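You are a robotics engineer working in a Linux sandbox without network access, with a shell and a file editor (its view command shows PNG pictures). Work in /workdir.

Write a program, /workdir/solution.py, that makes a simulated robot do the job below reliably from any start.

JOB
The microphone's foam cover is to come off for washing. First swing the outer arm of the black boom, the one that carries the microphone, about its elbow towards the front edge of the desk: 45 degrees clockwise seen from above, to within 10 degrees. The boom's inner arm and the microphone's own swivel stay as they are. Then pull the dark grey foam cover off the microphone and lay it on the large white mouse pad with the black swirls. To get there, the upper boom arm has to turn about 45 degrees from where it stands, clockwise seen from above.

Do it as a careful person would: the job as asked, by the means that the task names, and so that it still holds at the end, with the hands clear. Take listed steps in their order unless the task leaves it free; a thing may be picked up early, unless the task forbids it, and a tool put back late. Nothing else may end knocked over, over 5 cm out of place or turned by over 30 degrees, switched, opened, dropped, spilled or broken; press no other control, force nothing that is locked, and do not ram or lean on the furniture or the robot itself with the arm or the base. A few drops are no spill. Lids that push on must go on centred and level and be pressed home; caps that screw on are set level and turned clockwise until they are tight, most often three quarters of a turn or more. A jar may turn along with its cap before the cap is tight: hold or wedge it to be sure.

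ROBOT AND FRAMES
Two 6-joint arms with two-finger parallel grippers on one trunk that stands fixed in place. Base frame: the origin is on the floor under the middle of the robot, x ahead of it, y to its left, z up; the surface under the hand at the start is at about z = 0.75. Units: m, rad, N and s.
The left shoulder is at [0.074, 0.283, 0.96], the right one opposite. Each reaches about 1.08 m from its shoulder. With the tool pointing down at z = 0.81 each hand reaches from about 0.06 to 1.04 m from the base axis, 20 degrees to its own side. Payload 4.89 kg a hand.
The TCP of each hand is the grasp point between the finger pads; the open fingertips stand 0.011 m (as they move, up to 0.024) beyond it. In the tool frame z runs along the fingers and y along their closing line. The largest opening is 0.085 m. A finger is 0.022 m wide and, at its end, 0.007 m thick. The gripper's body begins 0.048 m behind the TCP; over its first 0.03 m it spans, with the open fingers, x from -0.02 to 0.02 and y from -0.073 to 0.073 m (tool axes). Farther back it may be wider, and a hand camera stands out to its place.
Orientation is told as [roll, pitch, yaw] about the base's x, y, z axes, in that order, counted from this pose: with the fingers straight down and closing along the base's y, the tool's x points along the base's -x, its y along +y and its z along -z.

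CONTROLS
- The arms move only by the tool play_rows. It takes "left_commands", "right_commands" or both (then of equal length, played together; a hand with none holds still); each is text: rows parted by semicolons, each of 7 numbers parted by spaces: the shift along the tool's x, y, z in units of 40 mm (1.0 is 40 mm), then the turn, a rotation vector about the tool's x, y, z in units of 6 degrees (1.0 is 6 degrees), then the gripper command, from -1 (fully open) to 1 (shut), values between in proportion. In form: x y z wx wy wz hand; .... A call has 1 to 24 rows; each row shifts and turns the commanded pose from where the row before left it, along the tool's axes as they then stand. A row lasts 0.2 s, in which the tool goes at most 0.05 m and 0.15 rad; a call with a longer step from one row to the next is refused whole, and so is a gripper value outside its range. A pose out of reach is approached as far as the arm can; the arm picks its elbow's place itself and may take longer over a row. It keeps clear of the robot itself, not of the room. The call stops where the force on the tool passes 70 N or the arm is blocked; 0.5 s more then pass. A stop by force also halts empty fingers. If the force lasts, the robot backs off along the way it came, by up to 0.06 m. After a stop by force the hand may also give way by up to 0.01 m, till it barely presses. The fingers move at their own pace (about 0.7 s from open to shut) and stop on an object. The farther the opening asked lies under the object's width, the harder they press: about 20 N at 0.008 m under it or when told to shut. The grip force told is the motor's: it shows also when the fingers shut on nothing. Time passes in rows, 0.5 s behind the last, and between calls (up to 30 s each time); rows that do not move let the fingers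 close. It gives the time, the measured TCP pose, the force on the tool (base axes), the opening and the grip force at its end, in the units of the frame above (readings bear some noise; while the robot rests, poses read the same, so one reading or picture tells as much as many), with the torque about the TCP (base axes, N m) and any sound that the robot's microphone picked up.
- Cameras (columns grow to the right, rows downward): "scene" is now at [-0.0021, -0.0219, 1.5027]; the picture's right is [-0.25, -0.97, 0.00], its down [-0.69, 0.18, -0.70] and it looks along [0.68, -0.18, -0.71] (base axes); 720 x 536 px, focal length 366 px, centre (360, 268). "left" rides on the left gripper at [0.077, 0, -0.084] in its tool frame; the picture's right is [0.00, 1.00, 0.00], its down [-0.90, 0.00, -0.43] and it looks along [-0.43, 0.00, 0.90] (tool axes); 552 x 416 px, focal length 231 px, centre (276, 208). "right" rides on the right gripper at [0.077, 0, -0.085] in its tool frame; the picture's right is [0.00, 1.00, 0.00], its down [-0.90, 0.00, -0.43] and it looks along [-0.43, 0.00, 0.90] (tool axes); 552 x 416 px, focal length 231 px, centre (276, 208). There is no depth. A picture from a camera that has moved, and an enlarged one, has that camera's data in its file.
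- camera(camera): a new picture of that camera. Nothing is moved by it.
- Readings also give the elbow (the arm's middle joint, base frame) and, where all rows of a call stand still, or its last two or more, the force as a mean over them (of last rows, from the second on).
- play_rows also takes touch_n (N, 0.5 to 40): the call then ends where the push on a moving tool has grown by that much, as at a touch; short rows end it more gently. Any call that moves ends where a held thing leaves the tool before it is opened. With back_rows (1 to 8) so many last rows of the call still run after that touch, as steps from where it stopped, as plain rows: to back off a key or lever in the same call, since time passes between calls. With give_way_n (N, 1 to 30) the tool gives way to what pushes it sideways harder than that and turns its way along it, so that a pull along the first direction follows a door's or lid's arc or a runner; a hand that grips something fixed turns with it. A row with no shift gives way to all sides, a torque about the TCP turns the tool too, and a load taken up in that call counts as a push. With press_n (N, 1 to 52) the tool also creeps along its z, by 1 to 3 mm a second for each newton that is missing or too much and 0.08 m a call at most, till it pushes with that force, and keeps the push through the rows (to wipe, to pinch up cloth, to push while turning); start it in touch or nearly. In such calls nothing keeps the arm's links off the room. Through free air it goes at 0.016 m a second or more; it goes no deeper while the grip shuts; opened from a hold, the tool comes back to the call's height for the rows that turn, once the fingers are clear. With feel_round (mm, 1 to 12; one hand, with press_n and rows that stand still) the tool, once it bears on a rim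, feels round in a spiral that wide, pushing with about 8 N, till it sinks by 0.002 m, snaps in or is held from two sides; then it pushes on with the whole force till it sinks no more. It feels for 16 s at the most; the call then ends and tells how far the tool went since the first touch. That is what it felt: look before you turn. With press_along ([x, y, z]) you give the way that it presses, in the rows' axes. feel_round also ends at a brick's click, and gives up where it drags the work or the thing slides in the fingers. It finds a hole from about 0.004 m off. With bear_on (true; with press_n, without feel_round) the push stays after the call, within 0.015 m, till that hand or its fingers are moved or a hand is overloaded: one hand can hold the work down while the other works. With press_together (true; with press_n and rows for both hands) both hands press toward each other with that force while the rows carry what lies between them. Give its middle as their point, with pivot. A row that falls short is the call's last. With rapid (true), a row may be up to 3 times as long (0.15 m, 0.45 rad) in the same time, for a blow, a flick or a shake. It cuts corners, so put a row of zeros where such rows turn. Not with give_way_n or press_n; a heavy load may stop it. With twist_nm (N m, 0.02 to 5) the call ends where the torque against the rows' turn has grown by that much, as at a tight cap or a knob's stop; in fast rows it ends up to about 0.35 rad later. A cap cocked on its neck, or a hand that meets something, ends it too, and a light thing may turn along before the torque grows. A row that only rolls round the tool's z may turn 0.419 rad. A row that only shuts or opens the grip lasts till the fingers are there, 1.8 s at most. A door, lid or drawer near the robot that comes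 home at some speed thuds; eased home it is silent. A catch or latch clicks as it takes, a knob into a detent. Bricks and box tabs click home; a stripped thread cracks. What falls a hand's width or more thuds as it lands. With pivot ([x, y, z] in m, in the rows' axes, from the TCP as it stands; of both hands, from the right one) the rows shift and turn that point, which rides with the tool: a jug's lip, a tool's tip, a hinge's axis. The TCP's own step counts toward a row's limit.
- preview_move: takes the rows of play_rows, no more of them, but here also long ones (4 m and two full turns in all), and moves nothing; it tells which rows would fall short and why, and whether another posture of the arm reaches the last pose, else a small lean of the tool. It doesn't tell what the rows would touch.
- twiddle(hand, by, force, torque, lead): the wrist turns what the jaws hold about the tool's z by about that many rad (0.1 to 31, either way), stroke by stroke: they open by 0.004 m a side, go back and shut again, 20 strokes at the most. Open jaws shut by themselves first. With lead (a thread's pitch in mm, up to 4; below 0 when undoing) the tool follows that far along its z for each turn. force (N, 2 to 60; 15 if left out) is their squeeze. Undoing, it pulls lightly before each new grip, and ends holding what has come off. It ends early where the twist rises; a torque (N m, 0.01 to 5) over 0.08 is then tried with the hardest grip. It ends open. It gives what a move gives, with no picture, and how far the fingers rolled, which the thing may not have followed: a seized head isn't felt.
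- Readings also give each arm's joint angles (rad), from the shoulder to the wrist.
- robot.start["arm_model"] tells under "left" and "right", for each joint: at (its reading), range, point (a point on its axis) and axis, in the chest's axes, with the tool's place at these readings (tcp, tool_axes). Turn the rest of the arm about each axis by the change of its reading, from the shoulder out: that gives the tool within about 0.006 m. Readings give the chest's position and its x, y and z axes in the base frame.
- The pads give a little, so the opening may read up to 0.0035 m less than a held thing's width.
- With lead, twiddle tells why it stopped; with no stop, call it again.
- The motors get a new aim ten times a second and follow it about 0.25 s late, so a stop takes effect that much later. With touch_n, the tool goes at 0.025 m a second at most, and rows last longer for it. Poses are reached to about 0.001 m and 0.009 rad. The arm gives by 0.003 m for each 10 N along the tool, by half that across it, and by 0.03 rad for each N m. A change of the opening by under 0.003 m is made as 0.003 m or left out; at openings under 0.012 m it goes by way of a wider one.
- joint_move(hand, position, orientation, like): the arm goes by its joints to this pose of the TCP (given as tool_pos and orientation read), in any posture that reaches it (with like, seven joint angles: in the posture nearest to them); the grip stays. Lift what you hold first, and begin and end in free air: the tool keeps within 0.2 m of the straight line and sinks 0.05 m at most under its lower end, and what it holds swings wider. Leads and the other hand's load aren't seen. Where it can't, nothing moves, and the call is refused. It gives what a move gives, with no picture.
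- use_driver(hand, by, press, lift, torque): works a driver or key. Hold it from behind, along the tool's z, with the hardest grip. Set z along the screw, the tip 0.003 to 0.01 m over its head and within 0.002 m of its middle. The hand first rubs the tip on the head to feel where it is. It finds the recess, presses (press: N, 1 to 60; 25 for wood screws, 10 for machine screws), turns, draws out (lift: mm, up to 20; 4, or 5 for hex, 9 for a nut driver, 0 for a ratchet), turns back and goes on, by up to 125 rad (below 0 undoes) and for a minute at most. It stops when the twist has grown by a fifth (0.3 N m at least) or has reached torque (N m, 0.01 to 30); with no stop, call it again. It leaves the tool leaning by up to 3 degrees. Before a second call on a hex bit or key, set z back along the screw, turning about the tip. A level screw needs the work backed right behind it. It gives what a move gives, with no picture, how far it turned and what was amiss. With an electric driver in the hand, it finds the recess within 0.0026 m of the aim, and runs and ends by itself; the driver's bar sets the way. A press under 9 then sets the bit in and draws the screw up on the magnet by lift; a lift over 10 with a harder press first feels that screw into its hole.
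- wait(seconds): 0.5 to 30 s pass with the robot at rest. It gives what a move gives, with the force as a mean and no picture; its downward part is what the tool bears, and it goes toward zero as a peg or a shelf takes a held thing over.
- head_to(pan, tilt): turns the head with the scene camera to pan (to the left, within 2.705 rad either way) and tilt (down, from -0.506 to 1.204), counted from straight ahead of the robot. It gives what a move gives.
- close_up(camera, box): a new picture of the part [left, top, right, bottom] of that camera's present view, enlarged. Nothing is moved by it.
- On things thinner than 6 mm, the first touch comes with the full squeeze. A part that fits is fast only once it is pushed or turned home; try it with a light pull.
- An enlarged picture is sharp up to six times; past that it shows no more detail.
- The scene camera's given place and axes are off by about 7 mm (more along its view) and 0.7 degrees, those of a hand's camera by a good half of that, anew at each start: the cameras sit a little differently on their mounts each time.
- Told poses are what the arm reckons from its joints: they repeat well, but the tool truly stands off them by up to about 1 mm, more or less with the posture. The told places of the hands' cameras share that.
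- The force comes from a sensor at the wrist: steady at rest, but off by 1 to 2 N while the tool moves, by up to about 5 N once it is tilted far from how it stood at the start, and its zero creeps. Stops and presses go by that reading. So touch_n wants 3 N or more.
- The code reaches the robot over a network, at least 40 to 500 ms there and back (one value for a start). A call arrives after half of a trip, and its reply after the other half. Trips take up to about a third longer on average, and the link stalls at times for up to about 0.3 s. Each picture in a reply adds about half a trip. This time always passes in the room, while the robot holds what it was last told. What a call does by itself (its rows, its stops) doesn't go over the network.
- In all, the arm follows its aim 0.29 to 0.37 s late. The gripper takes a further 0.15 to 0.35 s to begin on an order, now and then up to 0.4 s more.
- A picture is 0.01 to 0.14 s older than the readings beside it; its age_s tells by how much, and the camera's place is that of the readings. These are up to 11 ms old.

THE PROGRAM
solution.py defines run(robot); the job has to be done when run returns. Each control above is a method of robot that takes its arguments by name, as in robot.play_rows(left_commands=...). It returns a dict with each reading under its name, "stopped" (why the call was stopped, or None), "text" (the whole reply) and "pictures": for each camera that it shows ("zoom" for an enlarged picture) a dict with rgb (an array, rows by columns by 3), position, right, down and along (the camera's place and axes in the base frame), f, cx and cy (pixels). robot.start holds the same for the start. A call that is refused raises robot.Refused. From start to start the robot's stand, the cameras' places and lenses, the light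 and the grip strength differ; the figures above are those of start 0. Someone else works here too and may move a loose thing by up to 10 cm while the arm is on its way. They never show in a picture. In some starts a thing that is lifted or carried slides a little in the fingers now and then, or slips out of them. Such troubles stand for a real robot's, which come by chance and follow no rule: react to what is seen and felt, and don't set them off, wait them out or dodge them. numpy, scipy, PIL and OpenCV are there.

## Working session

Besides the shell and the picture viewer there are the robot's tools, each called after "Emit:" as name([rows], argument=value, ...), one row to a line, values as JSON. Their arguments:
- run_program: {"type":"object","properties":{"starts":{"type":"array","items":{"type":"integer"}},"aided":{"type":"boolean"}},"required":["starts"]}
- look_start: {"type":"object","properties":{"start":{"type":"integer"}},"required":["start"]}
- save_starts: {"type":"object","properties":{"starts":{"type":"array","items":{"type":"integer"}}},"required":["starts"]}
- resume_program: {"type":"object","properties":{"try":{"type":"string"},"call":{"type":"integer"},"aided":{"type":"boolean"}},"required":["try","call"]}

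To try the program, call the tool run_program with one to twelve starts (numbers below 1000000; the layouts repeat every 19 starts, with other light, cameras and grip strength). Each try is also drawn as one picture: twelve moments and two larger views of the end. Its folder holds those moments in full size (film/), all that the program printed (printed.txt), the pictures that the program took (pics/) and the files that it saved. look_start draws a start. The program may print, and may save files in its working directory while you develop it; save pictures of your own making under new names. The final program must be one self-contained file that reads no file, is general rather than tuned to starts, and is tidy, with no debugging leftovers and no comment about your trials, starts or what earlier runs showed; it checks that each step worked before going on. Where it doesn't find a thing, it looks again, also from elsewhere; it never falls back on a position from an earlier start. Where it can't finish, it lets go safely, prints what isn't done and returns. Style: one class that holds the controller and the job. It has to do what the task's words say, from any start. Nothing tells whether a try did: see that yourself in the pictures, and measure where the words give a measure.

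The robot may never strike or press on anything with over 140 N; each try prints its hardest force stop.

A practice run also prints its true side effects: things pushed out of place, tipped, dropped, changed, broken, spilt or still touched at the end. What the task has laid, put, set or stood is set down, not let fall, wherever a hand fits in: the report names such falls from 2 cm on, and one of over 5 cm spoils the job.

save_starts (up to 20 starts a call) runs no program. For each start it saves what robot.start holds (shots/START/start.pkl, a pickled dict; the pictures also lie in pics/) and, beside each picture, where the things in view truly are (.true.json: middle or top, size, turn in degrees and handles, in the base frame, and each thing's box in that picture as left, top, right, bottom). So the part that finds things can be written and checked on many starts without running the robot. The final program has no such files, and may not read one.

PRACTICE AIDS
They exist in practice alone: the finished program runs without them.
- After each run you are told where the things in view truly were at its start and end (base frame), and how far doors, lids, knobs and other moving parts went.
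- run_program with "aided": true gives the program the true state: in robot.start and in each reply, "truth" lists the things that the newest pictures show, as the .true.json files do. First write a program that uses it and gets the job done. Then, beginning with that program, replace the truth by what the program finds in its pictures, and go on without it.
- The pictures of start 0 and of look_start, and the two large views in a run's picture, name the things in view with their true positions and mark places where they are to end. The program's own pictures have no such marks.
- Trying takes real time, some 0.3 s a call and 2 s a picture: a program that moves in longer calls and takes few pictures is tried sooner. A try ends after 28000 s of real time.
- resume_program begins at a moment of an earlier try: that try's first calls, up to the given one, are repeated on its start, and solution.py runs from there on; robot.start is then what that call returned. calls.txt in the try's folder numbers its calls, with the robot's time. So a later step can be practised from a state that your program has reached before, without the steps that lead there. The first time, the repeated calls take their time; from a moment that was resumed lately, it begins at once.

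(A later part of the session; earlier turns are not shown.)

Emit:
run_program(starts=[1900,7601,57002,12354,95005,4183])

```text
start 1900: the program ran to its end; ended at 113 s after 57 calls; force stops 0; side effects: none; picture: runs/018_start1900/film.png
truly, at the start (base frame, m): upper boom arm middle [0.771, 0.102, 0.902], turned to 0.0 degrees (shut 0.0, open 60.0); foam windscreen middle [0.66, -0.126, 1.011], turned -88.0 degrees; mouse pad surface top [0.76, -0.459, 0.754], turned -90.0 degrees; join call key middle [0.633, 0.351, 1.218], slid to -0.0 (shut 0.0, open 0.002); leave call key middle [0.642, 0.326, 1.219], slid to -0.0 (shut 0.0, open 0.002); mute call key middle [0.633, 0.351, 1.193], slid to -0.0 (shut 0.0, open 0.002); hand call key middle [0.643, 0.325, 1.194], slid to -0.0 (shut 0.0, open 0.002); share call key middle [0.634, 0.35, 1.174], slid to -0.0 (shut 0.0, open 0.002); next call key middle [0.643, 0.325, 1.175], slid to -0.0 (shut 0.0, open 0.002); fill light dial middle [0.683, 0.299, 1.276], turned to 200.0 degrees (shut 0.0, open 270.0); key light dial middle [0.678, 0.293, 1.307], turned to 200.0 degrees (shut 0.0, open 270.0); script speed dial middle [0.688, 0.305, 1.245], turned to 200.0 degrees (shut 0.0, open 270.0); stream volume dial middle [0.693, 0.311, 1.214], turned to 200.0 degrees (shut 0.0, open 270.0); alert volume dial middle [0.698, 0.317, 1.183], turned to 200.0 degrees (shut 0.0, open 270.0); starting deck key middle [0.737, 0.258, 1.301], slid to -0.0 (shut 0.0, open 0.002); guest deck key middle [0.741, 0.263, 1.277], slid to -0.0 (shut 0.0, open 0.002)
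truly, at the end (base frame, m): upper boom arm middle [0.694, 0.223, 0.902], turned to 44.4 degrees (shut 0.0, open 60.0); foam windscreen middle [0.719, -0.523, 0.783], turned -47.0 degrees; mouse pad surface top [0.76, -0.459, 0.754], turned -90.0 degrees; join call key middle [0.633, 0.351, 1.218], slid to -0.0 (shut 0.0, open 0.002); mute call key middle [0.633, 0.351, 1.193], slid to -0.0 (shut 0.0, open 0.002); share call key middle [0.634, 0.35, 1.174], slid to -0.0 (shut 0.0, open 0.002); leave call key middle [0.642, 0.326, 1.219], slid to -0.0 (shut 0.0, open 0.002); hand call key middle [0.643, 0.325, 1.194], slid to -0.0 (shut 0.0, open 0.002); next call key middle [0.643, 0.325, 1.175], slid to -0.0 (shut 0.0, open 0.002); fill light dial middle [0.683, 0.299, 1.276], turned to 200.0 degrees (shut 0.0, open 270.0); key light dial middle [0.678, 0.293, 1.307], turned to 200.0 degrees (shut 0.0, open 270.0); script speed dial middle [0.688, 0.305, 1.245], turned to 200.0 degrees (shut 0.0, open 270.0); stream volume dial middle [0.693, 0.311, 1.214], turned to 200.0 degrees (shut 0.0, open 270.0); alert volume dial middle [0.698, 0.317, 1.183], turned to 200.0 degrees (shut 0.0, open 270.0); guest deck key middle [0.741, 0.263, 1.277], slid to -0.0 (shut 0.0, open 0.002); starting deck key middle [0.737, 0.258, 1.301], slid to -0.0 (shut 0.0, open 0.002)
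truly, parts that move: upper boom arm turns from 0 (shut) to 60 (open) degrees: 0 at the start, 0 to 44.8 on the way, 44.4 at the end; join call key slides from 0 (shut) to 2 (open) mm: -0 at the start, -0 to -0 on the way, -0 at the end; leave call key slides from 0 (shut) to 2 (open) mm: -0 at the start, -0 to -0 on the way, -0 at the end; mute call key slides from 0 (shut) to 2 (open) mm: -0 at the start, -0 to -0 on the way, -0 at the end; hand call key slides from 0 (shut) to 2 (open) mm: -0 at the start, -0 to -0 on the way, -0 at the end; share call key slides from 0 (shut) to 2 (open) mm: -0 at the start, -0 to -0 on the way, -0 at the end; next call key slides from 0 (shut) to 2 (open) mm: -0 at the start, -0 to -0 on the way, -0 at the end; fill light dial turns from 0 (shut) to 270 (open) degrees: 200 at the start, 200 to 200 on the way, 200 at the end
Done: the boom's outer arm is swung, and the foam cover lies on the mouse pad.

start 7601: the program ran to its end; ended at 116 s after 57 calls; force stops 0; side effects: none; picture: runs/018_start7601/film.png
truly, at the start (base frame, m): upper boom arm middle [0.721, 0.202, 0.902], turned to 0.0 degrees (shut 0.0, open 60.0); foam windscreen middle [0.61, -0.026, 1.011], turned -88.0 degrees; mouse pad surface top [0.71, -0.359, 0.754], turned -90.0 degrees; join call key middle [0.583, 0.451, 1.218], slid to -0.0 (shut 0.0, open 0.002); mute call key middle [0.583, 0.451, 1.193], slid to -0.0 (shut 0.0, open 0.002); share call key middle [0.584, 0.45, 1.174], slid to -0.0 (shut 0.0, open 0.002); leave call key middle [0.592, 0.426, 1.219], slid to -0.0 (shut 0.0, open 0.002); hand call key middle [0.593, 0.425, 1.194], slid to -0.0 (shut 0.0, open 0.002); next call key middle [0.593, 0.425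, 1.175], slid to -0.0 (shut 0.0, open 0.002); script speed dial middle [0.638, 0.405, 1.245], turned to 200.0 degrees (shut 0.0, open 270.0); stream volume dial middle [0.643, 0.411, 1.214], turned to 200.0 degrees (shut 0.0, open 270.0); fill light dial middle [0.633, 0.399, 1.276], turned to 200.0 degrees (shut 0.0, open 270.0); alert volume dial middle [0.648, 0.417, 1.183], turned to 200.0 degrees (shut 0.0, open 270.0); key light dial middle [0.628, 0.393, 1.307], turned to 200.0 degrees (shut 0.0, open 270.0); key light deck key middle [0.695, 0.367, 1.253], slid to -0.0 (shut 0.0, open 0.002); cam on deck key middle [0.699, 0.372, 1.229], slid to -0.0 (shut 0.0, open 0.002)
truly, at the end (base frame, m): upper boom arm middle [0.644, 0.324, 0.902], turned to 44.4 degrees (shut 0.0, open 60.0); foam windscreen middle [0.625, -0.412, 0.783], turned 132.0 degrees; mouse pad surface top [0.71, -0.359, 0.754], turned -90.0 degrees; join call key middle [0.583, 0.451, 1.218], slid to -0.0 (shut 0.0, open 0.002); mute call key middle [0.583, 0.451, 1.193], slid to -0.0 (shut 0.0, open 0.002); leave call key middle [0.592, 0.426, 1.219], slid to -0.0 (shut 0.0, open 0.002); share call key middle [0.584, 0.45, 1.174], slid to -0.0 (shut 0.0, open 0.002); hand call key middle [0.593, 0.425, 1.194], slid to -0.0 (shut 0.0, open 0.002); next call key middle [0.593, 0.425, 1.175], slid to -0.0 (shut 0.0, open 0.002); key light dial middle [0.628, 0.393, 1.307], turned to 200.0 degrees (shut 0.0, open 270.0); fill light dial middle [0.633, 0.399, 1.276], turned to 200.0 degrees (shut 0.0, open 270.0); script speed dial middle [0.638, 0.405, 1.245], turned to 200.0 degrees (shut 0.0, open 270.0); stream volume dial middle [0.643, 0.411, 1.214], turned to 200.0 degrees (shut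 0.0, open 270.0); alert volume dial middle [0.648, 0.417, 1.183], turned to 200.0 degrees (shut 0.0, open 270.0); starting deck key middle [0.687, 0.358, 1.301], slid to -0.0 (shut 0.0, open 0.002); guest deck key middle [0.691, 0.363, 1.277], slid to -0.0 (shut 0.0, open 0.002)
truly, parts that move: upper boom arm turns from 0 (shut) to 60 (open) degrees: 0 at the start, 0 to 44.7 on the way, 44.4 at the end; join call key slides from 0 (shut) to 2 (open) mm: -0 at the start, -0 to -0 on the way, -0 at the end; mute call key slides from 0 (shut) to 2 (open) mm: -0 at the start, -0 to -0 on the way, -0 at the end; share call key slides from 0 (shut) to 2 (open) mm: -0 at the start, -0 to -0 on the way, -0 at the end; leave call key slides from 0 (shut) to 2 (open) mm: -0 at the start, -0 to -0 on the way, -0 at the end; hand call key slides from 0 (shut) to 2 (open) mm: -0 at the start, -0 to -0 on the way, -0 at the end; next call key slides from 0 (shut) to 2 (open) mm: -0 at the start, -0 to -0 on the way, -0 at the end; script speed dial turns from 0 (shut) to 270 (open) degrees: 200 at the start, 200 to 200 on the way, 200 at the end
Done: the boom's outer arm is swung, and the foam cover lies on the mouse pad.

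start 57002: the program ran to its end; ended at 127 s after 57 calls; force stops 0; side effects: none; picture: runs/018_start57002/film.png
truly, at the start (base frame, m): upper boom arm middle [0.721, 0.152, 0.902], turned to 0.0 degrees (shut 0.0, open 60.0); foam windscreen middle [0.61, -0.075, 1.011], turned -88.0 degrees; mouse pad surface top [0.71, -0.409, 0.754], turned -90.0 degrees; join call key middle [0.583, 0.401, 1.218], slid to -0.0 (shut 0.0, open 0.002); leave call key middle [0.592, 0.376, 1.219], slid to -0.0 (shut 0.0, open 0.002); mute call key middle [0.583, 0.401, 1.193], slid to -0.0 (shut 0.0, open 0.002); hand call key middle [0.593, 0.375, 1.194], slid to -0.0 (shut 0.0, open 0.002); share call key middle [0.583, 0.4, 1.174], slid to -0.0 (shut 0.0, open 0.002); next call key middle [0.593, 0.375, 1.175], slid to -0.0 (shut 0.0, open 0.002); fill light dial middle [0.633, 0.349, 1.276], turned to 200.0 degrees (shut 0.0, open 270.0); script speed dial middle [0.638, 0.355, 1.245], turned to 200.0 degrees (shut 0.0, open 270.0); key light dial middle [0.628, 0.343, 1.307], turned to 200.0 degrees (shut 0.0, open 270.0); stream volume dial middle [0.643, 0.361, 1.214], turned to 200.0 degrees (shut 0.0, open 270.0); alert volume dial middle [0.648, 0.367, 1.183], turned to 200.0 degrees (shut 0.0, open 270.0); guest deck key middle [0.691, 0.313, 1.277], slid to -0.0 (shut 0.0, open 0.002); key light deck key middle [0.695, 0.317, 1.253], slid to -0.0 (shut 0.0, open 0.002)
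truly, at the end (base frame, m): upper boom arm middle [0.644, 0.275, 0.902], turned to 44.9 degrees (shut 0.0, open 60.0); foam windscreen middle [0.667, -0.465, 0.783], turned 132.0 degrees; mouse pad surface top [0.71, -0.409, 0.754], turned -90.0 degrees; join call key middle [0.583, 0.401, 1.218], slid to -0.0 (shut 0.0, open 0.002); mute call key middle [0.583, 0.401, 1.193], slid to -0.0 (shut 0.0, open 0.002); share call key middle [0.583, 0.4, 1.174], slid to -0.0 (shut 0.0, open 0.002); leave call key middle [0.592, 0.376, 1.219], slid to -0.0 (shut 0.0, open 0.002); hand call key middle [0.593, 0.375, 1.194], slid to -0.0 (shut 0.0, open 0.002); next call key middle [0.593, 0.375, 1.175], slid to -0.0 (shut 0.0, open 0.002); fill light dial middle [0.633, 0.349, 1.276], turned to 200.0 degrees (shut 0.0, open 270.0); key light dial middle [0.628, 0.343, 1.307], turned to 200.0 degrees (shut 0.0, open 270.0); script speed dial middle [0.638, 0.355, 1.245], turned to 200.0 degrees (shut 0.0, open 270.0); stream volume dial middle [0.643, 0.361, 1.214], turned to 200.0 degrees (shut 0.0, open 270.0); alert volume dial middle [0.648, 0.367, 1.183], turned to 200.0 degrees (shut 0.0, open 270.0); guest deck key middle [0.691, 0.313, 1.277], slid to -0.0 (shut 0.0, open 0.002); starting deck key middle [0.687, 0.308, 1.301], slid to -0.0 (shut 0.0, open 0.002)
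truly, parts that move: upper boom arm turns from 0 (shut) to 60 (open) degrees: 0 at the start, 0 to 44.9 on the way, 44.9 at the end; join call key slides from 0 (shut) to 2 (open) mm: -0 at the start, -0 to -0 on the way, -0 at the end; leave call key slides from 0 (shut) to 2 (open) mm: -0 at the start, -0 to -0 on the way, -0 at the end; mute call key slides from 0 (shut) to 2 (open) mm: -0 at the start, -0 to -0 on the way, -0 at the end; hand call key slides from 0 (shut) to 2 (open) mm: -0 at the start, -0 to -0 on the way, -0 at the end; share call key slides from 0 (shut) to 2 (open) mm: -0 at the start, -0 to -0 on the way, -0 at the end; next call key slides from 0 (shut) to 2 (open) mm: -0 at the start, -0 to -0 on the way, -0 at the end; fill light dial turns from 0 (shut) to 270 (open) degrees: 200 at the start, 200 to 200 on the way, 200 at the end
Done: the boom's outer arm is swung, and the foam cover lies on the mouse pad.

start 12354: the program ran to its end; ended at 115 s after 57 calls; force stops 0; side effects: none; picture: runs/018_start12354/film.png
truly, at the start (base frame, m): upper boom arm middle [0.721, 0.202, 0.902], turned to 0.0 degrees (shut 0.0, open 60.0); foam windscreen middle [0.61, -0.026, 1.011], turned -88.0 degrees; mouse pad surface top [0.71, -0.359, 0.754], turned -90.0 degrees; leave call key middle [0.592, 0.426, 1.219], slid to -0.0 (shut 0.0, open 0.002); hand call key middle [0.593, 0.425, 1.194], slid to -0.0 (shut 0.0, open 0.002); join call key middle [0.583, 0.451, 1.218], slid to -0.0 (shut 0.0, open 0.002); next call key middle [0.593, 0.425, 1.175], slid to -0.0 (shut 0.0, open 0.002); mute call key middle [0.583, 0.451, 1.193], slid to -0.0 (shut 0.0, open 0.002); share call key middle [0.584, 0.45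, 1.174], slid to -0.0 (shut 0.0, open 0.002); fill light dial middle [0.633, 0.399, 1.276], turned to 200.0 degrees (shut 0.0, open 270.0); key light dial middle [0.628, 0.393, 1.307], turned to 200.0 degrees (shut 0.0, open 270.0); alert volume dial middle [0.648, 0.417, 1.183], turned to 200.0 degrees (shut 0.0, open 270.0); guest deck key middle [0.691, 0.363, 1.277], slid to -0.0 (shut 0.0, open 0.002); starting deck key middle [0.687, 0.358, 1.301], slid to -0.0 (shut 0.0, open 0.002); key light deck key middle [0.695, 0.367, 1.253], slid to -0.0 (shut 0.0, open 0.002); cam on deck key middle [0.699, 0.372, 1.229], slid to -0.0 (shut 0.0, open 0.002)
truly, at the end (base frame, m): upper boom arm middle [0.643, 0.324, 0.902], turned to 44.5 degrees (shut 0.0, open 60.0); foam windscreen middle [0.637, -0.399, 0.783], turned 133.0 degrees; mouse pad surface top [0.71, -0.359, 0.754], turned -90.0 degrees; join call key middle [0.583, 0.451, 1.218], slid to -0.0 (shut 0.0, open 0.002); mute call key middle [0.583, 0.451, 1.193], slid to -0.0 (shut 0.0, open 0.002); leave call key middle [0.592, 0.426, 1.219], slid to -0.0 (shut 0.0, open 0.002); share call key middle [0.584, 0.45, 1.174], slid to -0.0 (shut 0.0, open 0.002); hand call key middle [0.593, 0.425, 1.194], slid to -0.0 (shut 0.0, open 0.002); next call key middle [0.593, 0.425, 1.175], slid to -0.0 (shut 0.0, open 0.002); key light dial middle [0.628, 0.393, 1.307], turned to 200.0 degrees (shut 0.0, open 270.0); fill light dial middle [0.633, 0.399, 1.276], turned to 200.0 degrees (shut 0.0, open 270.0); script speed dial middle [0.638, 0.405, 1.245], turned to 200.0 degrees (shut 0.0, open 270.0); stream volume dial middle [0.643, 0.411, 1.214], turned to 200.0 degrees (shut 0.0, open 270.0); alert volume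 dial middle [0.648, 0.417, 1.183], turned to 200.0 degrees (shut 0.0, open 270.0); starting deck key middle [0.687, 0.358, 1.301], slid to -0.0 (shut 0.0, open 0.002); guest deck key middle [0.691, 0.363, 1.277], slid to -0.0 (shut 0.0, open 0.002)
truly, parts that move: upper boom arm turns from 0 (shut) to 60 (open) degrees: 0 at the start, 0 to 44.7 on the way, 44.5 at the end; leave call key slides from 0 (shut) to 2 (open) mm: -0 at the start, -0 to -0 on the way, -0 at the end; hand call key slides from 0 (shut) to 2 (open) mm: -0 at the start, -0 to -0 on the way, -0 at the end; join call key slides from 0 (shut) to 2 (open) mm: -0 at the start, -0 to -0 on the way, -0 at the end; next call key slides from 0 (shut) to 2 (open) mm: -0 at the start, -0 to -0 on the way, -0 at the end; mute call key slides from 0 (shut) to 2 (open) mm: -0 at the start, -0 to -0 on the way, -0 at the end; share call key slides from 0 (shut) to 2 (open) mm: -0 at the start, -0 to -0 on the way, -0 at the end; fill light dial turns from 0 (shut) to 270 (open) degrees: 200 at the start, 200 to 200 on the way, 200 at the end
Done: the boom's outer arm is swung, and the foam cover lies on the mouse pad.

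start 95005: the program ran to its end; ended at 115 s after 57 calls; force stops 0; side effects: none; picture: runs/018_start95005/film.png
truly, at the start (base frame, m): upper boom arm middle [0.721, 0.152, 0.902], turned to 0.0 degrees (shut 0.0, open 60.0); foam windscreen middle [0.61, -0.075, 1.011], turned -88.0 degrees; mouse pad surface top [0.71, -0.409, 0.754], turned -90.0 degrees; hand call key middle [0.593, 0.375, 1.194], slid to -0.0 (shut 0.0, open 0.002); next call key middle [0.593, 0.375, 1.175], slid to -0.0 (shut 0.0, open 0.002); share call key middle [0.583, 0.4, 1.174], slid to -0.0 (shut 0.0, open 0.002); script speed dial middle [0.638, 0.355, 1.245], turned to 200.0 degrees (shut 0.0, open 270.0); stream volume dial middle [0.643, 0.361, 1.214], turned to 200.0 degrees (shut 0.0, open 270.0); fill light dial middle [0.633, 0.349, 1.276], turned to 200.0 degrees (shut 0.0, open 270.0); key light dial middle [0.628, 0.343, 1.307], turned to 200.0 degrees (shut 0.0, open 270.0); cam on deck key middle [0.699, 0.322, 1.229], slid to -0.0 (shut 0.0, open 0.002); key light deck key middle [0.695, 0.317, 1.253], slid to -0.0 (shut 0.0, open 0.002); alert deck key middle [0.702, 0.326, 1.206], slid to -0.0 (shut 0.0, open 0.002); guest deck key middle [0.691, 0.313, 1.277], slid to -0.0 (shut 0.0, open 0.002); go live deck key middle [0.706, 0.331, 1.182], slid to -0.0 (shut 0.0, open 0.002); starting deck key middle [0.687, 0.308, 1.301], slid to -0.0 (shut 0.0, open 0.002)
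truly, at the end (base frame, m): upper boom arm middle [0.644, 0.27, 0.902], turned to 43.4 degrees (shut 0.0, open 60.0); foam windscreen middle [0.655, -0.459, 0.783], turned 132.0 degrees; mouse pad surface top [0.71, -0.409, 0.754], turned -90.0 degrees; join call key middle [0.583, 0.401, 1.218], slid to -0.0 (shut 0.0, open 0.002); mute call key middle [0.583, 0.401, 1.193], slid to -0.0 (shut 0.0, open 0.002); share call key middle [0.583, 0.4, 1.174], slid to -0.0 (shut 0.0, open 0.002); leave call key middle [0.592, 0.376, 1.219], slid to -0.0 (shut 0.0, open 0.002); hand call key middle [0.593, 0.375, 1.194], slid to -0.0 (shut 0.0, open 0.002); next call key middle [0.593, 0.375, 1.175], slid to -0.0 (shut 0.0, open 0.002); fill light dial middle [0.633, 0.349, 1.276], turned to 200.0 degrees (shut 0.0, open 270.0); key light dial middle [0.628, 0.343, 1.307], turned to 200.0 degrees (shut 0.0, open 270.0); script speed dial middle [0.638, 0.355, 1.245], turned to 200.0 degrees (shut 0.0, open 270.0); stream volume dial middle [0.643, 0.361, 1.214], turned to 200.0 degrees (shut 0.0, open 270.0); alert volume dial middle [0.648, 0.367, 1.183], turned to 200.0 degrees (shut 0.0, open 270.0); guest deck key middle [0.691, 0.313, 1.277], slid to -0.0 (shut 0.0, open 0.002); starting deck key middle [0.687, 0.308, 1.301], slid to -0.0 (shut 0.0, open 0.002)
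truly, parts that move: upper boom arm turns from 0 (shut) to 60 (open) degrees: 0 at the start, 0 to 44.6 on the way, 43.4 at the end; hand call key slides from 0 (shut) to 2 (open) mm: -0 at the start, -0 to -0 on the way, -0 at the end; next call key slides from 0 (shut) to 2 (open) mm: -0 at the start, -0 to -0 on the way, -0 at the end; share call key slides from 0 (shut) to 2 (open) mm: -0 at the start, -0 to -0 on the way, -0 at the end; script speed dial turns from 0 (shut) to 270 (open) degrees: 200 at the start, 200 to 200 on the way, 200 at the end; stream volume dial turns from 0 (shut) to 270 (open) degrees: 200 at the start, 200 to 200 on the way, 200 at the end; fill light dial turns from 0 (shut) to 270 (open) degrees: 200 at the start, 200 to 200 on the way, 200 at the end; key light dial turns from 0 (shut) to 270 (open) degrees: 200 at the start, 200 to 200 on the way, 200 at the end
Done: the boom's outer arm is swung, and the foam cover lies on the mouse pad.

start 4183: the program ran to its end; ended at 124 s after 57 calls; force stops 0; side effects: none; picture: runs/018_start4183/film.png
truly, at the start (base frame, m): upper boom arm middle [0.771, 0.102, 0.902], turned to 0.0 degrees (shut 0.0, open 60.0); foam windscreen middle [0.66, -0.125, 1.011], turned -88.0 degrees; mouse pad surface top [0.76, -0.459, 0.754], turned -90.0 degrees; join call key middle [0.633, 0.351, 1.218], slid to -0.0 (shut 0.0, open 0.002); leave call key middle [0.642, 0.326, 1.219], slid to -0.0 (shut 0.0, open 0.002); mute call key middle [0.633, 0.351, 1.193], slid to -0.0 (shut 0.0, open 0.002); hand call key middle [0.643, 0.325, 1.194], slid to -0.0 (shut 0.0, open 0.002); share call key middle [0.633, 0.35, 1.174], slid to -0.0 (shut 0.0, open 0.002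); next call key middle [0.643, 0.325, 1.175], slid to -0.0 (shut 0.0, open 0.002); fill light dial middle [0.683, 0.299, 1.276], turned to 200.0 degrees (shut 0.0, open 270.0); key light dial middle [0.678, 0.293, 1.307], turned to 200.0 degrees (shut 0.0, open 270.0); script speed dial middle [0.688, 0.305, 1.245], turned to 200.0 degrees (shut 0.0, open 270.0); stream volume dial middle [0.693, 0.311, 1.214], turned to 200.0 degrees (shut 0.0, open 270.0); alert volume dial middle [0.698, 0.317, 1.183], turned to 200.0 degrees (shut 0.0, open 270.0); guest deck key middle [0.741, 0.263, 1.277], slid to -0.0 (shut 0.0, open 0.002); starting deck key middle [0.737, 0.258, 1.301], slid to -0.0 (shut 0.0, open 0.002)
truly, at the end (base frame, m): upper boom arm middle [0.692, 0.226, 0.902], turned to 45.0 degrees (shut 0.0, open 60.0); foam windscreen middle [0.709, -0.507, 0.783], turned -47.0 degrees; mouse pad surface top [0.76, -0.459, 0.754], turned -90.0 degrees; join call key middle [0.633, 0.351, 1.218], slid to -0.0 (shut 0.0, open 0.002); mute call key middle [0.633, 0.351, 1.193], slid to -0.0 (shut 0.0, open 0.002); share call key middle [0.633, 0.35, 1.174], slid to -0.0 (shut 0.0, open 0.002); leave call key middle [0.642, 0.326, 1.219], slid to -0.0 (shut 0.0, open 0.002); hand call key middle [0.643, 0.325, 1.194], slid to -0.0 (shut 0.0, open 0.002); next call key middle [0.643, 0.325, 1.175], slid to -0.0 (shut 0.0, open 0.002); fill light dial middle [0.683, 0.299, 1.276], turned to 200.0 degrees (shut 0.0, open 270.0); key light dial middle [0.678, 0.293, 1.307], turned to 200.0 degrees (shut 0.0, open 270.0); script speed dial middle [0.688, 0.305, 1.245], turned to 200.0 degrees (shut 0.0, open 270.0); stream volume dial middle [0.693, 0.311, 1.214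], turned to 200.0 degrees (shut 0.0, open 270.0); alert volume dial middle [0.698, 0.317, 1.183], turned to 200.0 degrees (shut 0.0, open 270.0); microphone middle [0.474, 0.129, 0.953], turned to -0.0 degrees (shut 0.0, open -45.0); guest deck key middle [0.741, 0.263, 1.277], slid to -0.0 (shut 0.0, open 0.002)
truly, parts that move: upper boom arm turns from 0 (shut) to 60 (open) degrees: 0 at the start, 0 to 45.1 on the way, 45 at the end; join call key slides from 0 (shut) to 2 (open) mm: -0 at the start, -0 to -0 on the way, -0 at the end; leave call key slides from 0 (shut) to 2 (open) mm: -0 at the start, -0 to -0 on the way, -0 at the end; mute call key slides from 0 (shut) to 2 (open) mm: -0 at the start, -0 to -0 on the way, -0 at the end; hand call key slides from 0 (shut) to 2 (open) mm: -0 at the start, -0 to -0 on the way, -0 at the end; share call key slides from 0 (shut) to 2 (open) mm: -0 at the start, -0 to -0 on the way, -0 at the end; next call key slides from 0 (shut) to 2 (open) mm: -0 at the start, -0 to -0 on the way, -0 at the end; fill light dial turns from 0 (shut) to 270 (open) degrees: 200 at the start, 200 to 200 on the way, 200 at the end
Done: the boom's outer arm is swung, and the foam cover lies on the mouse pad.
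```

Emit:
run_program(starts=[23756,152007,38010,380013,570016,950008])

```text
start 23756: the program ran to its end; ended at 120 s after 57 calls; force stops 0; side effects: none; picture: runs/019_start23756/film.png
truly, at the start (base frame, m): upper boom arm middle [0.721, 0.202, 0.902], turned to 0.0 degrees (shut 0.0, open 60.0); foam windscreen middle [0.61, -0.026, 1.011], turned -88.0 degrees; mouse pad surface top [0.71, -0.359, 0.754], turned -90.0 degrees; hand call key middle [0.593, 0.425, 1.194], slid to -0.0 (shut 0.0, open 0.002); next call key middle [0.593, 0.425, 1.175], slid to -0.0 (shut 0.0, open 0.002); share call key middle [0.584, 0.45, 1.174], slid to -0.0 (shut 0.0, open 0.002); script speed dial middle [0.638, 0.405, 1.245], turned to 200.0 degrees (shut 0.0, open 270.0); fill light dial middle [0.633, 0.399, 1.276], turned to 200.0 degrees (shut 0.0, open 270.0); stream volume dial middle [0.643, 0.411, 1.214], turned to 200.0 degrees (shut 0.0, open 270.0); key light dial middle [0.628, 0.393, 1.307], turned to 200.0 degrees (shut 0.0, open 270.0); alert volume dial middle [0.648, 0.417, 1.183], turned to 200.0 degrees (shut 0.0, open 270.0); key light deck key middle [0.695, 0.367, 1.253], slid to -0.0 (shut 0.0, open 0.002); guest deck key middle [0.691, 0.363, 1.277], slid to -0.0 (shut 0.0, open 0.002); cam on deck key middle [0.699, 0.372, 1.229], slid to -0.0 (shut 0.0, open 0.002); starting deck key middle [0.687, 0.358, 1.301], slid to -0.0 (shut 0.0, open 0.002); alert deck key middle [0.702, 0.376, 1.206], slid to -0.0 (shut 0.0, open 0.002)
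truly, at the end (base frame, m): upper boom arm middle [0.643, 0.325, 0.902], turned to 44.8 degrees (shut 0.0, open 60.0); foam windscreen middle [0.645, -0.393, 0.783], turned 132.0 degrees; mouse pad surface top [0.71, -0.359, 0.754], turned -90.0 degrees; join call key middle [0.583, 0.451, 1.218], slid to -0.0 (shut 0.0, open 0.002); mute call key middle [0.583, 0.451, 1.193], slid to -0.0 (shut 0.0, open 0.002); leave call key middle [0.592, 0.426, 1.219], slid to -0.0 (shut 0.0, open 0.002); share call key middle [0.584, 0.45, 1.174], slid to -0.0 (shut 0.0, open 0.002); hand call key middle [0.593, 0.425, 1.194], slid to -0.0 (shut 0.0, open 0.002); next call key middle [0.593, 0.425, 1.175], slid to -0.0 (shut 0.0, open 0.002); key light dial middle [0.628, 0.393, 1.307], turned to 200.0 degrees (shut 0.0, open 270.0); fill light dial middle [0.633, 0.399, 1.276], turned to 200.0 degrees (shut 0.0, open 270.0); script speed dial middle [0.638, 0.405, 1.245], turned to 200.0 degrees (shut 0.0, open 270.0); stream volume dial middle [0.643, 0.411, 1.214], turned to 200.0 degrees (shut 0.0, open 270.0); alert volume dial middle [0.648, 0.417, 1.183], turned to 200.0 degrees (shut 0.0, open 270.0); microphone middle [0.425, 0.227, 0.953], turned to 0.0 degrees (shut 0.0, open -45.0); starting deck key middle [0.687, 0.358, 1.301], slid to -0.0 (shut 0.0, open 0.002)
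truly, parts that move: upper boom arm turns from 0 (shut) to 60 (open) degrees: 0 at the start, 0 to 44.8 on the way, 44.8 at the end; hand call key slides from 0 (shut) to 2 (open) mm: -0 at the start, -0 to -0 on the way, -0 at the end; next call key slides from 0 (shut) to 2 (open) mm: -0 at the start, -0 to -0 on the way, -0 at the end; share call key slides from 0 (shut) to 2 (open) mm: -0 at the start, -0 to -0 on the way, -0 at the end; script speed dial turns from 0 (shut) to 270 (open) degrees: 200 at the start, 200 to 200 on the way, 200 at the end; fill light dial turns from 0 (shut) to 270 (open) degrees: 200 at the start, 200 to 200 on the way, 200 at the end; stream volume dial turns from 0 (shut) to 270 (open) degrees: 200 at the start, 200 to 200 on the way, 200 at the end; key light dial turns from 0 (shut) to 270 (open) degrees: 200 at the start, 200 to 200 on the way, 200 at the end
Done: the boom's outer arm is swung, and the foam cover lies on the mouse pad.

start 152007: the program ran to its end; ended at 125 s after 57 calls; force stops 0; side effects: none; picture: runs/019_start152007/film.png
truly, at the start (base frame, m): upper boom arm middle [0.721, 0.152, 0.902], turned to 0.0 degrees (shut 0.0, open 60.0); foam windscreen middle [0.61, -0.076, 1.011], turned -88.0 degrees; mouse pad surface top [0.71, -0.409, 0.754], turned -90.0 degrees; mute call key middle [0.583, 0.401, 1.193], slid to -0.0 (shut 0.0, open 0.002); next call key middle [0.593, 0.375, 1.175], slid to -0.0 (shut 0.0, open 0.002); share call key middle [0.584, 0.4, 1.174], slid to -0.0 (shut 0.0, open 0.002); script speed dial middle [0.638, 0.355, 1.245], turned to 200.0 degrees (shut 0.0, open 270.0); stream volume dial middle [0.643, 0.361, 1.214], turned to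 200.0 degrees (shut 0.0, open 270.0); fill light dial middle [0.633, 0.349, 1.276], turned to 200.0 degrees (shut 0.0, open 270.0); alert volume dial middle [0.648, 0.367, 1.183], turned to 200.0 degrees (shut 0.0, open 270.0); key light dial middle [0.628, 0.343, 1.307], turned to 200.0 degrees (shut 0.0, open 270.0); key light deck key middle [0.695, 0.317, 1.253], slid to -0.0 (shut 0.0, open 0.002); cam on deck key middle [0.699, 0.322, 1.229], slid to -0.0 (shut 0.0, open 0.002); guest deck key middle [0.691, 0.313, 1.277], slid to -0.0 (shut 0.0, open 0.002); alert deck key middle [0.702, 0.326, 1.206], slid to -0.0 (shut 0.0, open 0.002); starting deck key middle [0.687, 0.308, 1.301], slid to -0.0 (shut 0.0, open 0.002)
truly, at the end (base frame, m): upper boom arm middle [0.644, 0.275, 0.902], turned to 44.7 degrees (shut 0.0, open 60.0); foam windscreen middle [0.633, -0.441, 0.783], turned 133.0 degrees; mouse pad surface top [0.71, -0.409, 0.754], turned -90.0 degrees; join call key middle [0.583, 0.401, 1.218], slid to -0.0 (shut 0.0, open 0.002); mute call key middle [0.583, 0.401, 1.193], slid to -0.0 (shut 0.0, open 0.002); share call key middle [0.584, 0.4, 1.174], slid to -0.0 (shut 0.0, open 0.002); leave call key middle [0.592, 0.376, 1.219], slid to -0.0 (shut 0.0, open 0.002); hand call key middle [0.593, 0.375, 1.194], slid to -0.0 (shut 0.0, open 0.002); next call key middle [0.593, 0.375, 1.175], slid to -0.0 (shut 0.0, open 0.002); fill light dial middle [0.633, 0.349, 1.276], turned to 200.0 degrees (shut 0.0, open 270.0); key light dial middle [0.628, 0.343, 1.307], turned to 200.0 degrees (shut 0.0, open 270.0); script speed dial middle [0.638, 0.355, 1.245], turned to 200.0 degrees (shut 0.0, open 270.0); stream volume dial middle [0.643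, 0.361, 1.214], turned to 200.0 degrees (shut 0.0, open 270.0); alert volume dial middle [0.648, 0.367, 1.183], turned to 200.0 degrees (shut 0.0, open 270.0); guest deck key middle [0.691, 0.313, 1.277], slid to -0.0 (shut 0.0, open 0.002); starting deck key middle [0.687, 0.308, 1.301], slid to -0.0 (shut 0.0, open 0.002)
truly, parts that move: upper boom arm turns from 0 (shut) to 60 (open) degrees: 0 at the start, 0 to 44.9 on the way, 44.7 at the end; mute call key slides from 0 (shut) to 2 (open) mm: -0 at the start, -0 to -0 on the way, -0 at the end; next call key slides from 0 (shut) to 2 (open) mm: -0 at the start, -0 to -0 on the way, -0 at the end; share call key slides from 0 (shut) to 2 (open) mm: -0 at the start, -0 to -0 on the way, -0 at the end; script speed dial turns from 0 (shut) to 270 (open) degrees: 200 at the start, 200 to 200 on the way, 200 at the end; stream volume dial turns from 0 (shut) to 270 (open) degrees: 200 at the start, 200 to 200 on the way, 200 at the end; fill light dial turns from 0 (shut) to 270 (open) degrees: 200 at the start, 200 to 200 on the way, 200 at the end; alert volume dial turns from 0 (shut) to 270 (open) degrees: 200 at the start, 200 to 200 on the way, 200 at the end
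Done: the boom's outer arm is swung, and the foam cover lies on the mouse pad.

start 38010: the program ran to its end; ended at 112 s after 57 calls; force stops 0; side effects: none; picture: runs/019_start38010/film.png
truly, at the start (base frame, m): upper boom arm middle [0.721, 0.202, 0.902], turned to 0.0 degrees (shut 0.0, open 60.0); foam windscreen middle [0.61, -0.025, 1.011], turned -88.0 degrees; mouse pad surface top [0.71, -0.359, 0.754], turned -90.0 degrees; hand call key middle [0.593, 0.425, 1.194], slid to -0.0 (shut 0.0, open 0.002); next call key middle [0.593, 0.425, 1.175], slid to -0.0 (shut 0.0, open 0.002); mute call key middle [0.583, 0.451, 1.193], slid to -0.0 (shut 0.0, open 0.002); share call key middle [0.583, 0.45, 1.174], slid to -0.0 (shut 0.0, open 0.002); leave call key middle [0.592, 0.426, 1.219], slid to -0.0 (shut 0.0, open 0.002); join call key middle [0.583, 0.451, 1.218], slid to -0.0 (shut 0.0, open 0.002); fill light dial middle [0.633, 0.399, 1.276], turned to 200.0 degrees (shut 0.0, open 270.0); key light dial middle [0.628, 0.393, 1.307], turned to 200.0 degrees (shut 0.0, open 270.0); alert deck key middle [0.702, 0.376, 1.206], slid to -0.0 (shut 0.0, open 0.002); cam on deck key middle [0.699, 0.372, 1.229], slid to -0.0 (shut 0.0, open 0.002); go live deck key middle [0.706, 0.381, 1.182], slid to -0.0 (shut 0.0, open 0.002); key light deck key middle [0.695, 0.367, 1.253], slid to -0.0 (shut 0.0, open 0.002); guest deck key middle [0.691, 0.363, 1.277], slid to -0.0 (shut 0.0, open 0.002)
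truly, at the end (base frame, m): upper boom arm middle [0.644, 0.323, 0.902], turned to 44.1 degrees (shut 0.0, open 60.0); foam windscreen middle [0.659, -0.409, 0.783], turned -47.0 degrees; mouse pad surface top [0.71, -0.359, 0.754], turned -90.0 degrees; join call key middle [0.583, 0.451, 1.218], slid to -0.0 (shut 0.0, open 0.002); mute call key middle [0.583, 0.451, 1.193], slid to -0.0 (shut 0.0, open 0.002); leave call key middle [0.592, 0.426, 1.219], slid to -0.0 (shut 0.0, open 0.002); share call key middle [0.583, 0.45, 1.174], slid to -0.0 (shut 0.0, open 0.002); hand call key middle [0.593, 0.425, 1.194], slid to -0.0 (shut 0.0, open 0.002); next call key middle [0.593, 0.425, 1.175], slid to -0.0 (shut 0.0, open 0.002); key light dial middle [0.628, 0.393, 1.307], turned to 200.0 degrees (shut 0.0, open 270.0); fill light dial middle [0.633, 0.399, 1.276], turned to 200.0 degrees (shut 0.0, open 270.0); script speed dial middle [0.638, 0.405, 1.245], turned to 200.0 degrees (shut 0.0, open 270.0); stream volume dial middle [0.643, 0.411, 1.214], turned to 200.0 degrees (shut 0.0, open 270.0); alert volume dial middle [0.648, 0.417, 1.183], turned to 200.0 degrees (shut 0.0, open 270.0); starting deck key middle [0.687, 0.358, 1.301], slid to -0.0 (shut 0.0, open 0.002); guest deck key middle [0.691, 0.363, 1.277], slid to -0.0 (shut 0.0, open 0.002)
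truly, parts that move: upper boom arm turns from 0 (shut) to 60 (open) degrees: 0 at the start, 0 to 44.5 on the way, 44.1 at the end; hand call key slides from 0 (shut) to 2 (open) mm: -0 at the start, -0 to -0 on the way, -0 at the end; next call key slides from 0 (shut) to 2 (open) mm: -0 at the start, -0 to -0 on the way, -0 at the end; mute call key slides from 0 (shut) to 2 (open) mm: -0 at the start, -0 to -0 on the way, -0 at the end; share call key slides from 0 (shut) to 2 (open) mm: -0 at the start, -0 to -0 on the way, -0 at the end; leave call key slides from 0 (shut) to 2 (open) mm: -0 at the start, -0 to -0 on the way, -0 at the end; join call key slides from 0 (shut) to 2 (open) mm: -0 at the start, -0 to -0 on the way, -0 at the end; fill light dial turns from 0 (shut) to 270 (open) degrees: 200 at the start, 200 to 200 on the way, 200 at the end
Done: the boom's outer arm is swung, and the foam cover lies on the mouse pad.

start 380013: the program ran to its end; ended at 113 s after 57 calls; force stops 0; side effects: none; picture: runs/019_start380013/film.png
truly, at the start (base frame, m): upper boom arm middle [0.721, 0.152, 0.902], turned to 0.0 degrees (shut 0.0, open 60.0); foam windscreen middle [0.61, -0.075, 1.011], turned -88.0 degrees; mouse pad surface top [0.71, -0.409, 0.754], turned -90.0 degrees; next call key middle [0.593, 0.375, 1.175], slid to -0.0 (shut 0.0, open 0.002); fill light dial middle [0.633, 0.349, 1.276], turned to 200.0 degrees (shut 0.0, open 270.0); key light dial middle [0.628, 0.343, 1.307], turned to 200.0 degrees (shut 0.0, open 270.0); alert deck key middle [0.702, 0.326, 1.206], slid to -0.0 (shut 0.0, open 0.002); cam on deck key middle [0.699, 0.322, 1.229], slid to -0.0 (shut 0.0, open 0.002); go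 live deck key middle [0.706, 0.331, 1.182], slid to -0.0 (shut 0.0, open 0.002); key light deck key middle [0.695, 0.317, 1.253], slid to -0.0 (shut 0.0, open 0.002); guest deck key middle [0.691, 0.313, 1.277], slid to -0.0 (shut 0.0, open 0.002); starting deck key middle [0.687, 0.308, 1.301], slid to -0.0 (shut 0.0, open 0.002); quiet deck key middle [0.722, 0.312, 1.206], slid to -0.0 (shut 0.0, open 0.002); cam off deck key middle [0.718, 0.307, 1.23], slid to -0.0 (shut 0.0, open 0.002); end live deck key middle [0.726, 0.316, 1.182], slid to -0.0 (shut 0.0, open 0.002); fill light deck key middle [0.714, 0.302, 1.253], slid to -0.0 (shut 0.0, open 0.002)
truly, at the end (base frame, m): upper boom arm middle [0.642, 0.274, 0.902], turned to 44.5 degrees (shut 0.0, open 60.0); foam windscreen middle [0.633, -0.445, 0.783], turned 132.0 degrees; mouse pad surface top [0.71, -0.409, 0.754], turned -90.0 degrees; join call key middle [0.583, 0.401, 1.218], slid to -0.0 (shut 0.0, open 0.002); mute call key middle [0.583, 0.401, 1.193], slid to -0.0 (shut 0.0, open 0.002); share call key middle [0.583, 0.4, 1.174], slid to -0.0 (shut 0.0, open 0.002); leave call key middle [0.592, 0.376, 1.219], slid to -0.0 (shut 0.0, open 0.002); hand call key middle [0.593, 0.375, 1.194], slid to -0.0 (shut 0.0, open 0.002); next call key middle [0.593, 0.375, 1.175], slid to -0.0 (shut 0.0, open 0.002); fill light dial middle [0.633, 0.349, 1.276], turned to 200.0 degrees (shut 0.0, open 270.0); key light dial middle [0.628, 0.343, 1.307], turned to 200.0 degrees (shut 0.0, open 270.0); script speed dial middle [0.638, 0.355, 1.245], turned to 200.0 degrees (shut 0.0, open 270.0); stream volume dial middle [0.643, 0.361, 1.214], turned to 200.0 degrees (shut 0.0, open 270.0); alert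 volume dial middle [0.648, 0.367, 1.183], turned to 200.0 degrees (shut 0.0, open 270.0); guest deck key middle [0.691, 0.313, 1.277], slid to -0.0 (shut 0.0, open 0.002); starting deck key middle [0.687, 0.308, 1.301], slid to -0.0 (shut 0.0, open 0.002)
truly, parts that move: upper boom arm turns from 0 (shut) to 60 (open) degrees: 0 at the start, 0 to 44.7 on the way, 44.5 at the end; next call key slides from 0 (shut) to 2 (open) mm: -0 at the start, -0 to -0 on the way, -0 at the end; fill light dial turns from 0 (shut) to 270 (open) degrees: 200 at the start, 200 to 200 on the way, 200 at the end; key light dial turns from 0 (shut) to 270 (open) degrees: 200 at the start, 200 to 200 on the way, 200 at the end; alert deck key slides from 0 (shut) to 2 (open) mm: -0 at the start, -0 to -0 on the way, -0 at the end; cam on deck key slides from 0 (shut) to 2 (open) mm: -0 at the start, -0 to -0 on the way, -0 at the end; go live deck key slides from 0 (shut) to 2 (open) mm: -0 at the start, -0 to -0 on the way, -0 at the end; key light deck key slides from 0 (shut) to 2 (open) mm: -0 at the start, -0 to -0 on the way, -0 at the end
Done: the boom's outer arm is swung, and the foam cover lies on the mouse pad.

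start 570016: the program ran to its end; ended at 118 s after 57 calls; force stops 0; side effects: none; picture: runs/019_start570016/film.png
truly, at the start (base frame, m): upper boom arm middle [0.721, 0.152, 0.902], turned to 0.0 degrees (shut 0.0, open 60.0); foam windscreen middle [0.61, -0.076, 1.011], turned -88.0 degrees; mouse pad surface top [0.71, -0.409, 0.754], turned -90.0 degrees; join call key middle [0.583, 0.401, 1.218], slid to -0.0 (shut 0.0, open 0.002); mute call key middle [0.583, 0.401, 1.193], slid to -0.0 (shut 0.0, open 0.002); hand call key middle [0.593, 0.375, 1.194], slid to -0.0 (shut 0.0, open 0.002); share call key middle [0.584, 0.4, 1.174], slid to -0.0 (shut 0.0, open 0.002); next call key middle [0.593, 0.375, 1.175], slid to -0.0 (shut 0.0, open 0.002); fill light dial middle [0.633, 0.349, 1.276], turned to 200.0 degrees (shut 0.0, open 270.0); script speed dial middle [0.638, 0.355, 1.245], turned to 200.0 degrees (shut 0.0, open 270.0); key light dial middle [0.628, 0.343, 1.307], turned to 200.0 degrees (shut 0.0, open 270.0); stream volume dial middle [0.643, 0.361, 1.214], turned to 200.0 degrees (shut 0.0, open 270.0); alert volume dial middle [0.648, 0.367, 1.183], turned to 200.0 degrees (shut 0.0, open 270.0); key light deck key middle [0.695, 0.317, 1.253], slid to -0.0 (shut 0.0, open 0.002); guest deck key middle [0.691, 0.313, 1.277], slid to -0.0 (shut 0.0, open 0.002); cam on deck key middle [0.699, 0.322, 1.229], slid to -0.0 (shut 0.0, open 0.002)
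truly, at the end (base frame, m): upper boom arm middle [0.644, 0.272, 0.902], turned to 44.0 degrees (shut 0.0, open 60.0); foam windscreen middle [0.633, -0.45, 0.783], turned 133.0 degrees; mouse pad surface top [0.71, -0.409, 0.754], turned -90.0 degrees; join call key middle [0.583, 0.401, 1.218], slid to -0.0 (shut 0.0, open 0.002); mute call key middle [0.583, 0.401, 1.193], slid to -0.0 (shut 0.0, open 0.002); share call key middle [0.584, 0.4, 1.174], slid to -0.0 (shut 0.0, open 0.002); leave call key middle [0.592, 0.376, 1.219], slid to -0.0 (shut 0.0, open 0.002); hand call key middle [0.593, 0.375, 1.194], slid to -0.0 (shut 0.0, open 0.002); next call key middle [0.593, 0.375, 1.175], slid to -0.0 (shut 0.0, open 0.002); fill light dial middle [0.633, 0.349, 1.276], turned to 200.0 degrees (shut 0.0, open 270.0); key light dial middle [0.628, 0.343, 1.307], turned to 200.0 degrees (shut 0.0, open 270.0); script speed dial middle [0.638, 0.355, 1.245], turned to 200.0 degrees (shut 0.0, open 270.0); stream volume dial middle [0.643, 0.361, 1.214], turned to 200.0 degrees (shut 0.0, open 270.0); alert volume dial middle [0.648, 0.367, 1.183], turned to 200.0 degrees (shut 0.0, open 270.0); guest deck key middle [0.691, 0.313, 1.277], slid to -0.0 (shut 0.0, open 0.002); starting deck key middle [0.687, 0.308, 1.301], slid to -0.0 (shut 0.0, open 0.002)
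truly, parts that move: upper boom arm turns from 0 (shut) to 60 (open) degrees: 0 at the start, 0 to 44.3 on the way, 44 at the end; join call key slides from 0 (shut) to 2 (open) mm: -0 at the start, -0 to -0 on the way, -0 at the end; mute call key slides from 0 (shut) to 2 (open) mm: -0 at the start, -0 to -0 on the way, -0 at the end; hand call key slides from 0 (shut) to 2 (open) mm: -0 at the start, -0 to -0 on the way, -0 at the end; share call key slides from 0 (shut) to 2 (open) mm: -0 at the start, -0 to -0 on the way, -0 at the end; next call key slides from 0 (shut) to 2 (open) mm: -0 at the start, -0 to -0 on the way, -0 at the end; fill light dial turns from 0 (shut) to 270 (open) degrees: 200 at the start, 200 to 200 on the way, 200 at the end; script speed dial turns from 0 (shut) to 270 (open) degrees: 200 at the start, 200 to 200 on the way, 200 at the end
Done: the boom's outer arm is swung, and the foam cover lies on the mouse pad.

start 950008: the program ran to its end; ended at 117 s after 57 calls; force stops 0; side effects: none; picture: runs/019_start950008/film.png
truly, at the start (base frame, m): upper boom arm middle [0.721, 0.202, 0.902], turned to 0.0 degrees (shut 0.0, open 60.0); foam windscreen middle [0.61, -0.025, 1.011], turned -88.0 degrees; mouse pad surface top [0.71, -0.359, 0.754], turned -90.0 degrees; mute call key middle [0.583, 0.451, 1.193], slid to -0.0 (shut 0.0, open 0.002); hand call key middle [0.593, 0.425, 1.194], slid to -0.0 (shut 0.0, open 0.002); share call key middle [0.583, 0.45, 1.174], slid to -0.0 (shut 0.0, open 0.002); next call key middle [0.593, 0.425, 1.175], slid to -0.0 (shut 0.0, open 0.002); script speed dial middle [0.638, 0.405, 1.245], turned to 200.0 degrees (shut 0.0, open 270.0); stream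 volume dial middle [0.643, 0.411, 1.214], turned to 200.0 degrees (shut 0.0, open 270.0); fill light dial middle [0.633, 0.399, 1.276], turned to 200.0 degrees (shut 0.0, open 270.0); alert volume dial middle [0.648, 0.417, 1.183], turned to 200.0 degrees (shut 0.0, open 270.0); key light dial middle [0.628, 0.393, 1.307], turned to 200.0 degrees (shut 0.0, open 270.0); cam on deck key middle [0.699, 0.372, 1.229], slid to -0.0 (shut 0.0, open 0.002); key light deck key middle [0.695, 0.367, 1.253], slid to -0.0 (shut 0.0, open 0.002); alert deck key middle [0.702, 0.376, 1.206], slid to -0.0 (shut 0.0, open 0.002); guest deck key middle [0.691, 0.363, 1.277], slid to -0.0 (shut 0.0, open 0.002)
truly, at the end (base frame, m): upper boom arm middle [0.644, 0.324, 0.902], turned to 44.6 degrees (shut 0.0, open 60.0); foam windscreen middle [0.642, -0.405, 0.783], turned 132.0 degrees; mouse pad surface top [0.71, -0.359, 0.754], turned -90.0 degrees; join call key middle [0.583, 0.451, 1.218], slid to -0.0 (shut 0.0, open 0.002); mute call key middle [0.583, 0.451, 1.193], slid to -0.0 (shut 0.0, open 0.002); leave call key middle [0.592, 0.426, 1.219], slid to -0.0 (shut 0.0, open 0.002); share call key middle [0.583, 0.45, 1.174], slid to -0.0 (shut 0.0, open 0.002); hand call key middle [0.593, 0.425, 1.194], slid to -0.0 (shut 0.0, open 0.002); next call key middle [0.593, 0.425, 1.175], slid to -0.0 (shut 0.0, open 0.002); fill light dial middle [0.633, 0.399, 1.276], turned to 200.0 degrees (shut 0.0, open 270.0); key light dial middle [0.628, 0.393, 1.307], turned to 200.0 degrees (shut 0.0, open 270.0); script speed dial middle [0.638, 0.405, 1.245], turned to 200.0 degrees (shut 0.0, open 270.0); stream volume dial middle [0.643, 0.411, 1.214], turned to 200.0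 degrees (shut 0.0, open 270.0); alert volume dial middle [0.648, 0.417, 1.183], turned to 200.0 degrees (shut 0.0, open 270.0); starting deck key middle [0.687, 0.358, 1.301], slid to -0.0 (shut 0.0, open 0.002); guest deck key middle [0.691, 0.363, 1.277], slid to -0.0 (shut 0.0, open 0.002)
truly, parts that move: upper boom arm turns from 0 (shut) to 60 (open) degrees: 0 at the start, 0 to 44.7 on the way, 44.6 at the end; mute call key slides from 0 (shut) to 2 (open) mm: -0 at the start, -0 to -0 on the way, -0 at the end; hand call key slides from 0 (shut) to 2 (open) mm: -0 at the start, -0 to -0 on the way, -0 at the end; share call key slides from 0 (shut) to 2 (open) mm: -0 at the start, -0 to -0 on the way, -0 at the end; next call key slides from 0 (shut) to 2 (open) mm: -0 at the start, -0 to -0 on the way, -0 at the end; script speed dial turns from 0 (shut) to 270 (open) degrees: 200 at the start, 200 to 200 on the way, 200 at the end; stream volume dial turns from 0 (shut) to 270 (open) degrees: 200 at the start, 200 to 200 on the way, 200 at the end; fill light dial turns from 0 (shut) to 270 (open) degrees: 200 at the start, 200 to 200 on the way, 200 at the end
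Done: the boom's outer arm is swung, and the foam cover lies on the mouse pad.
```

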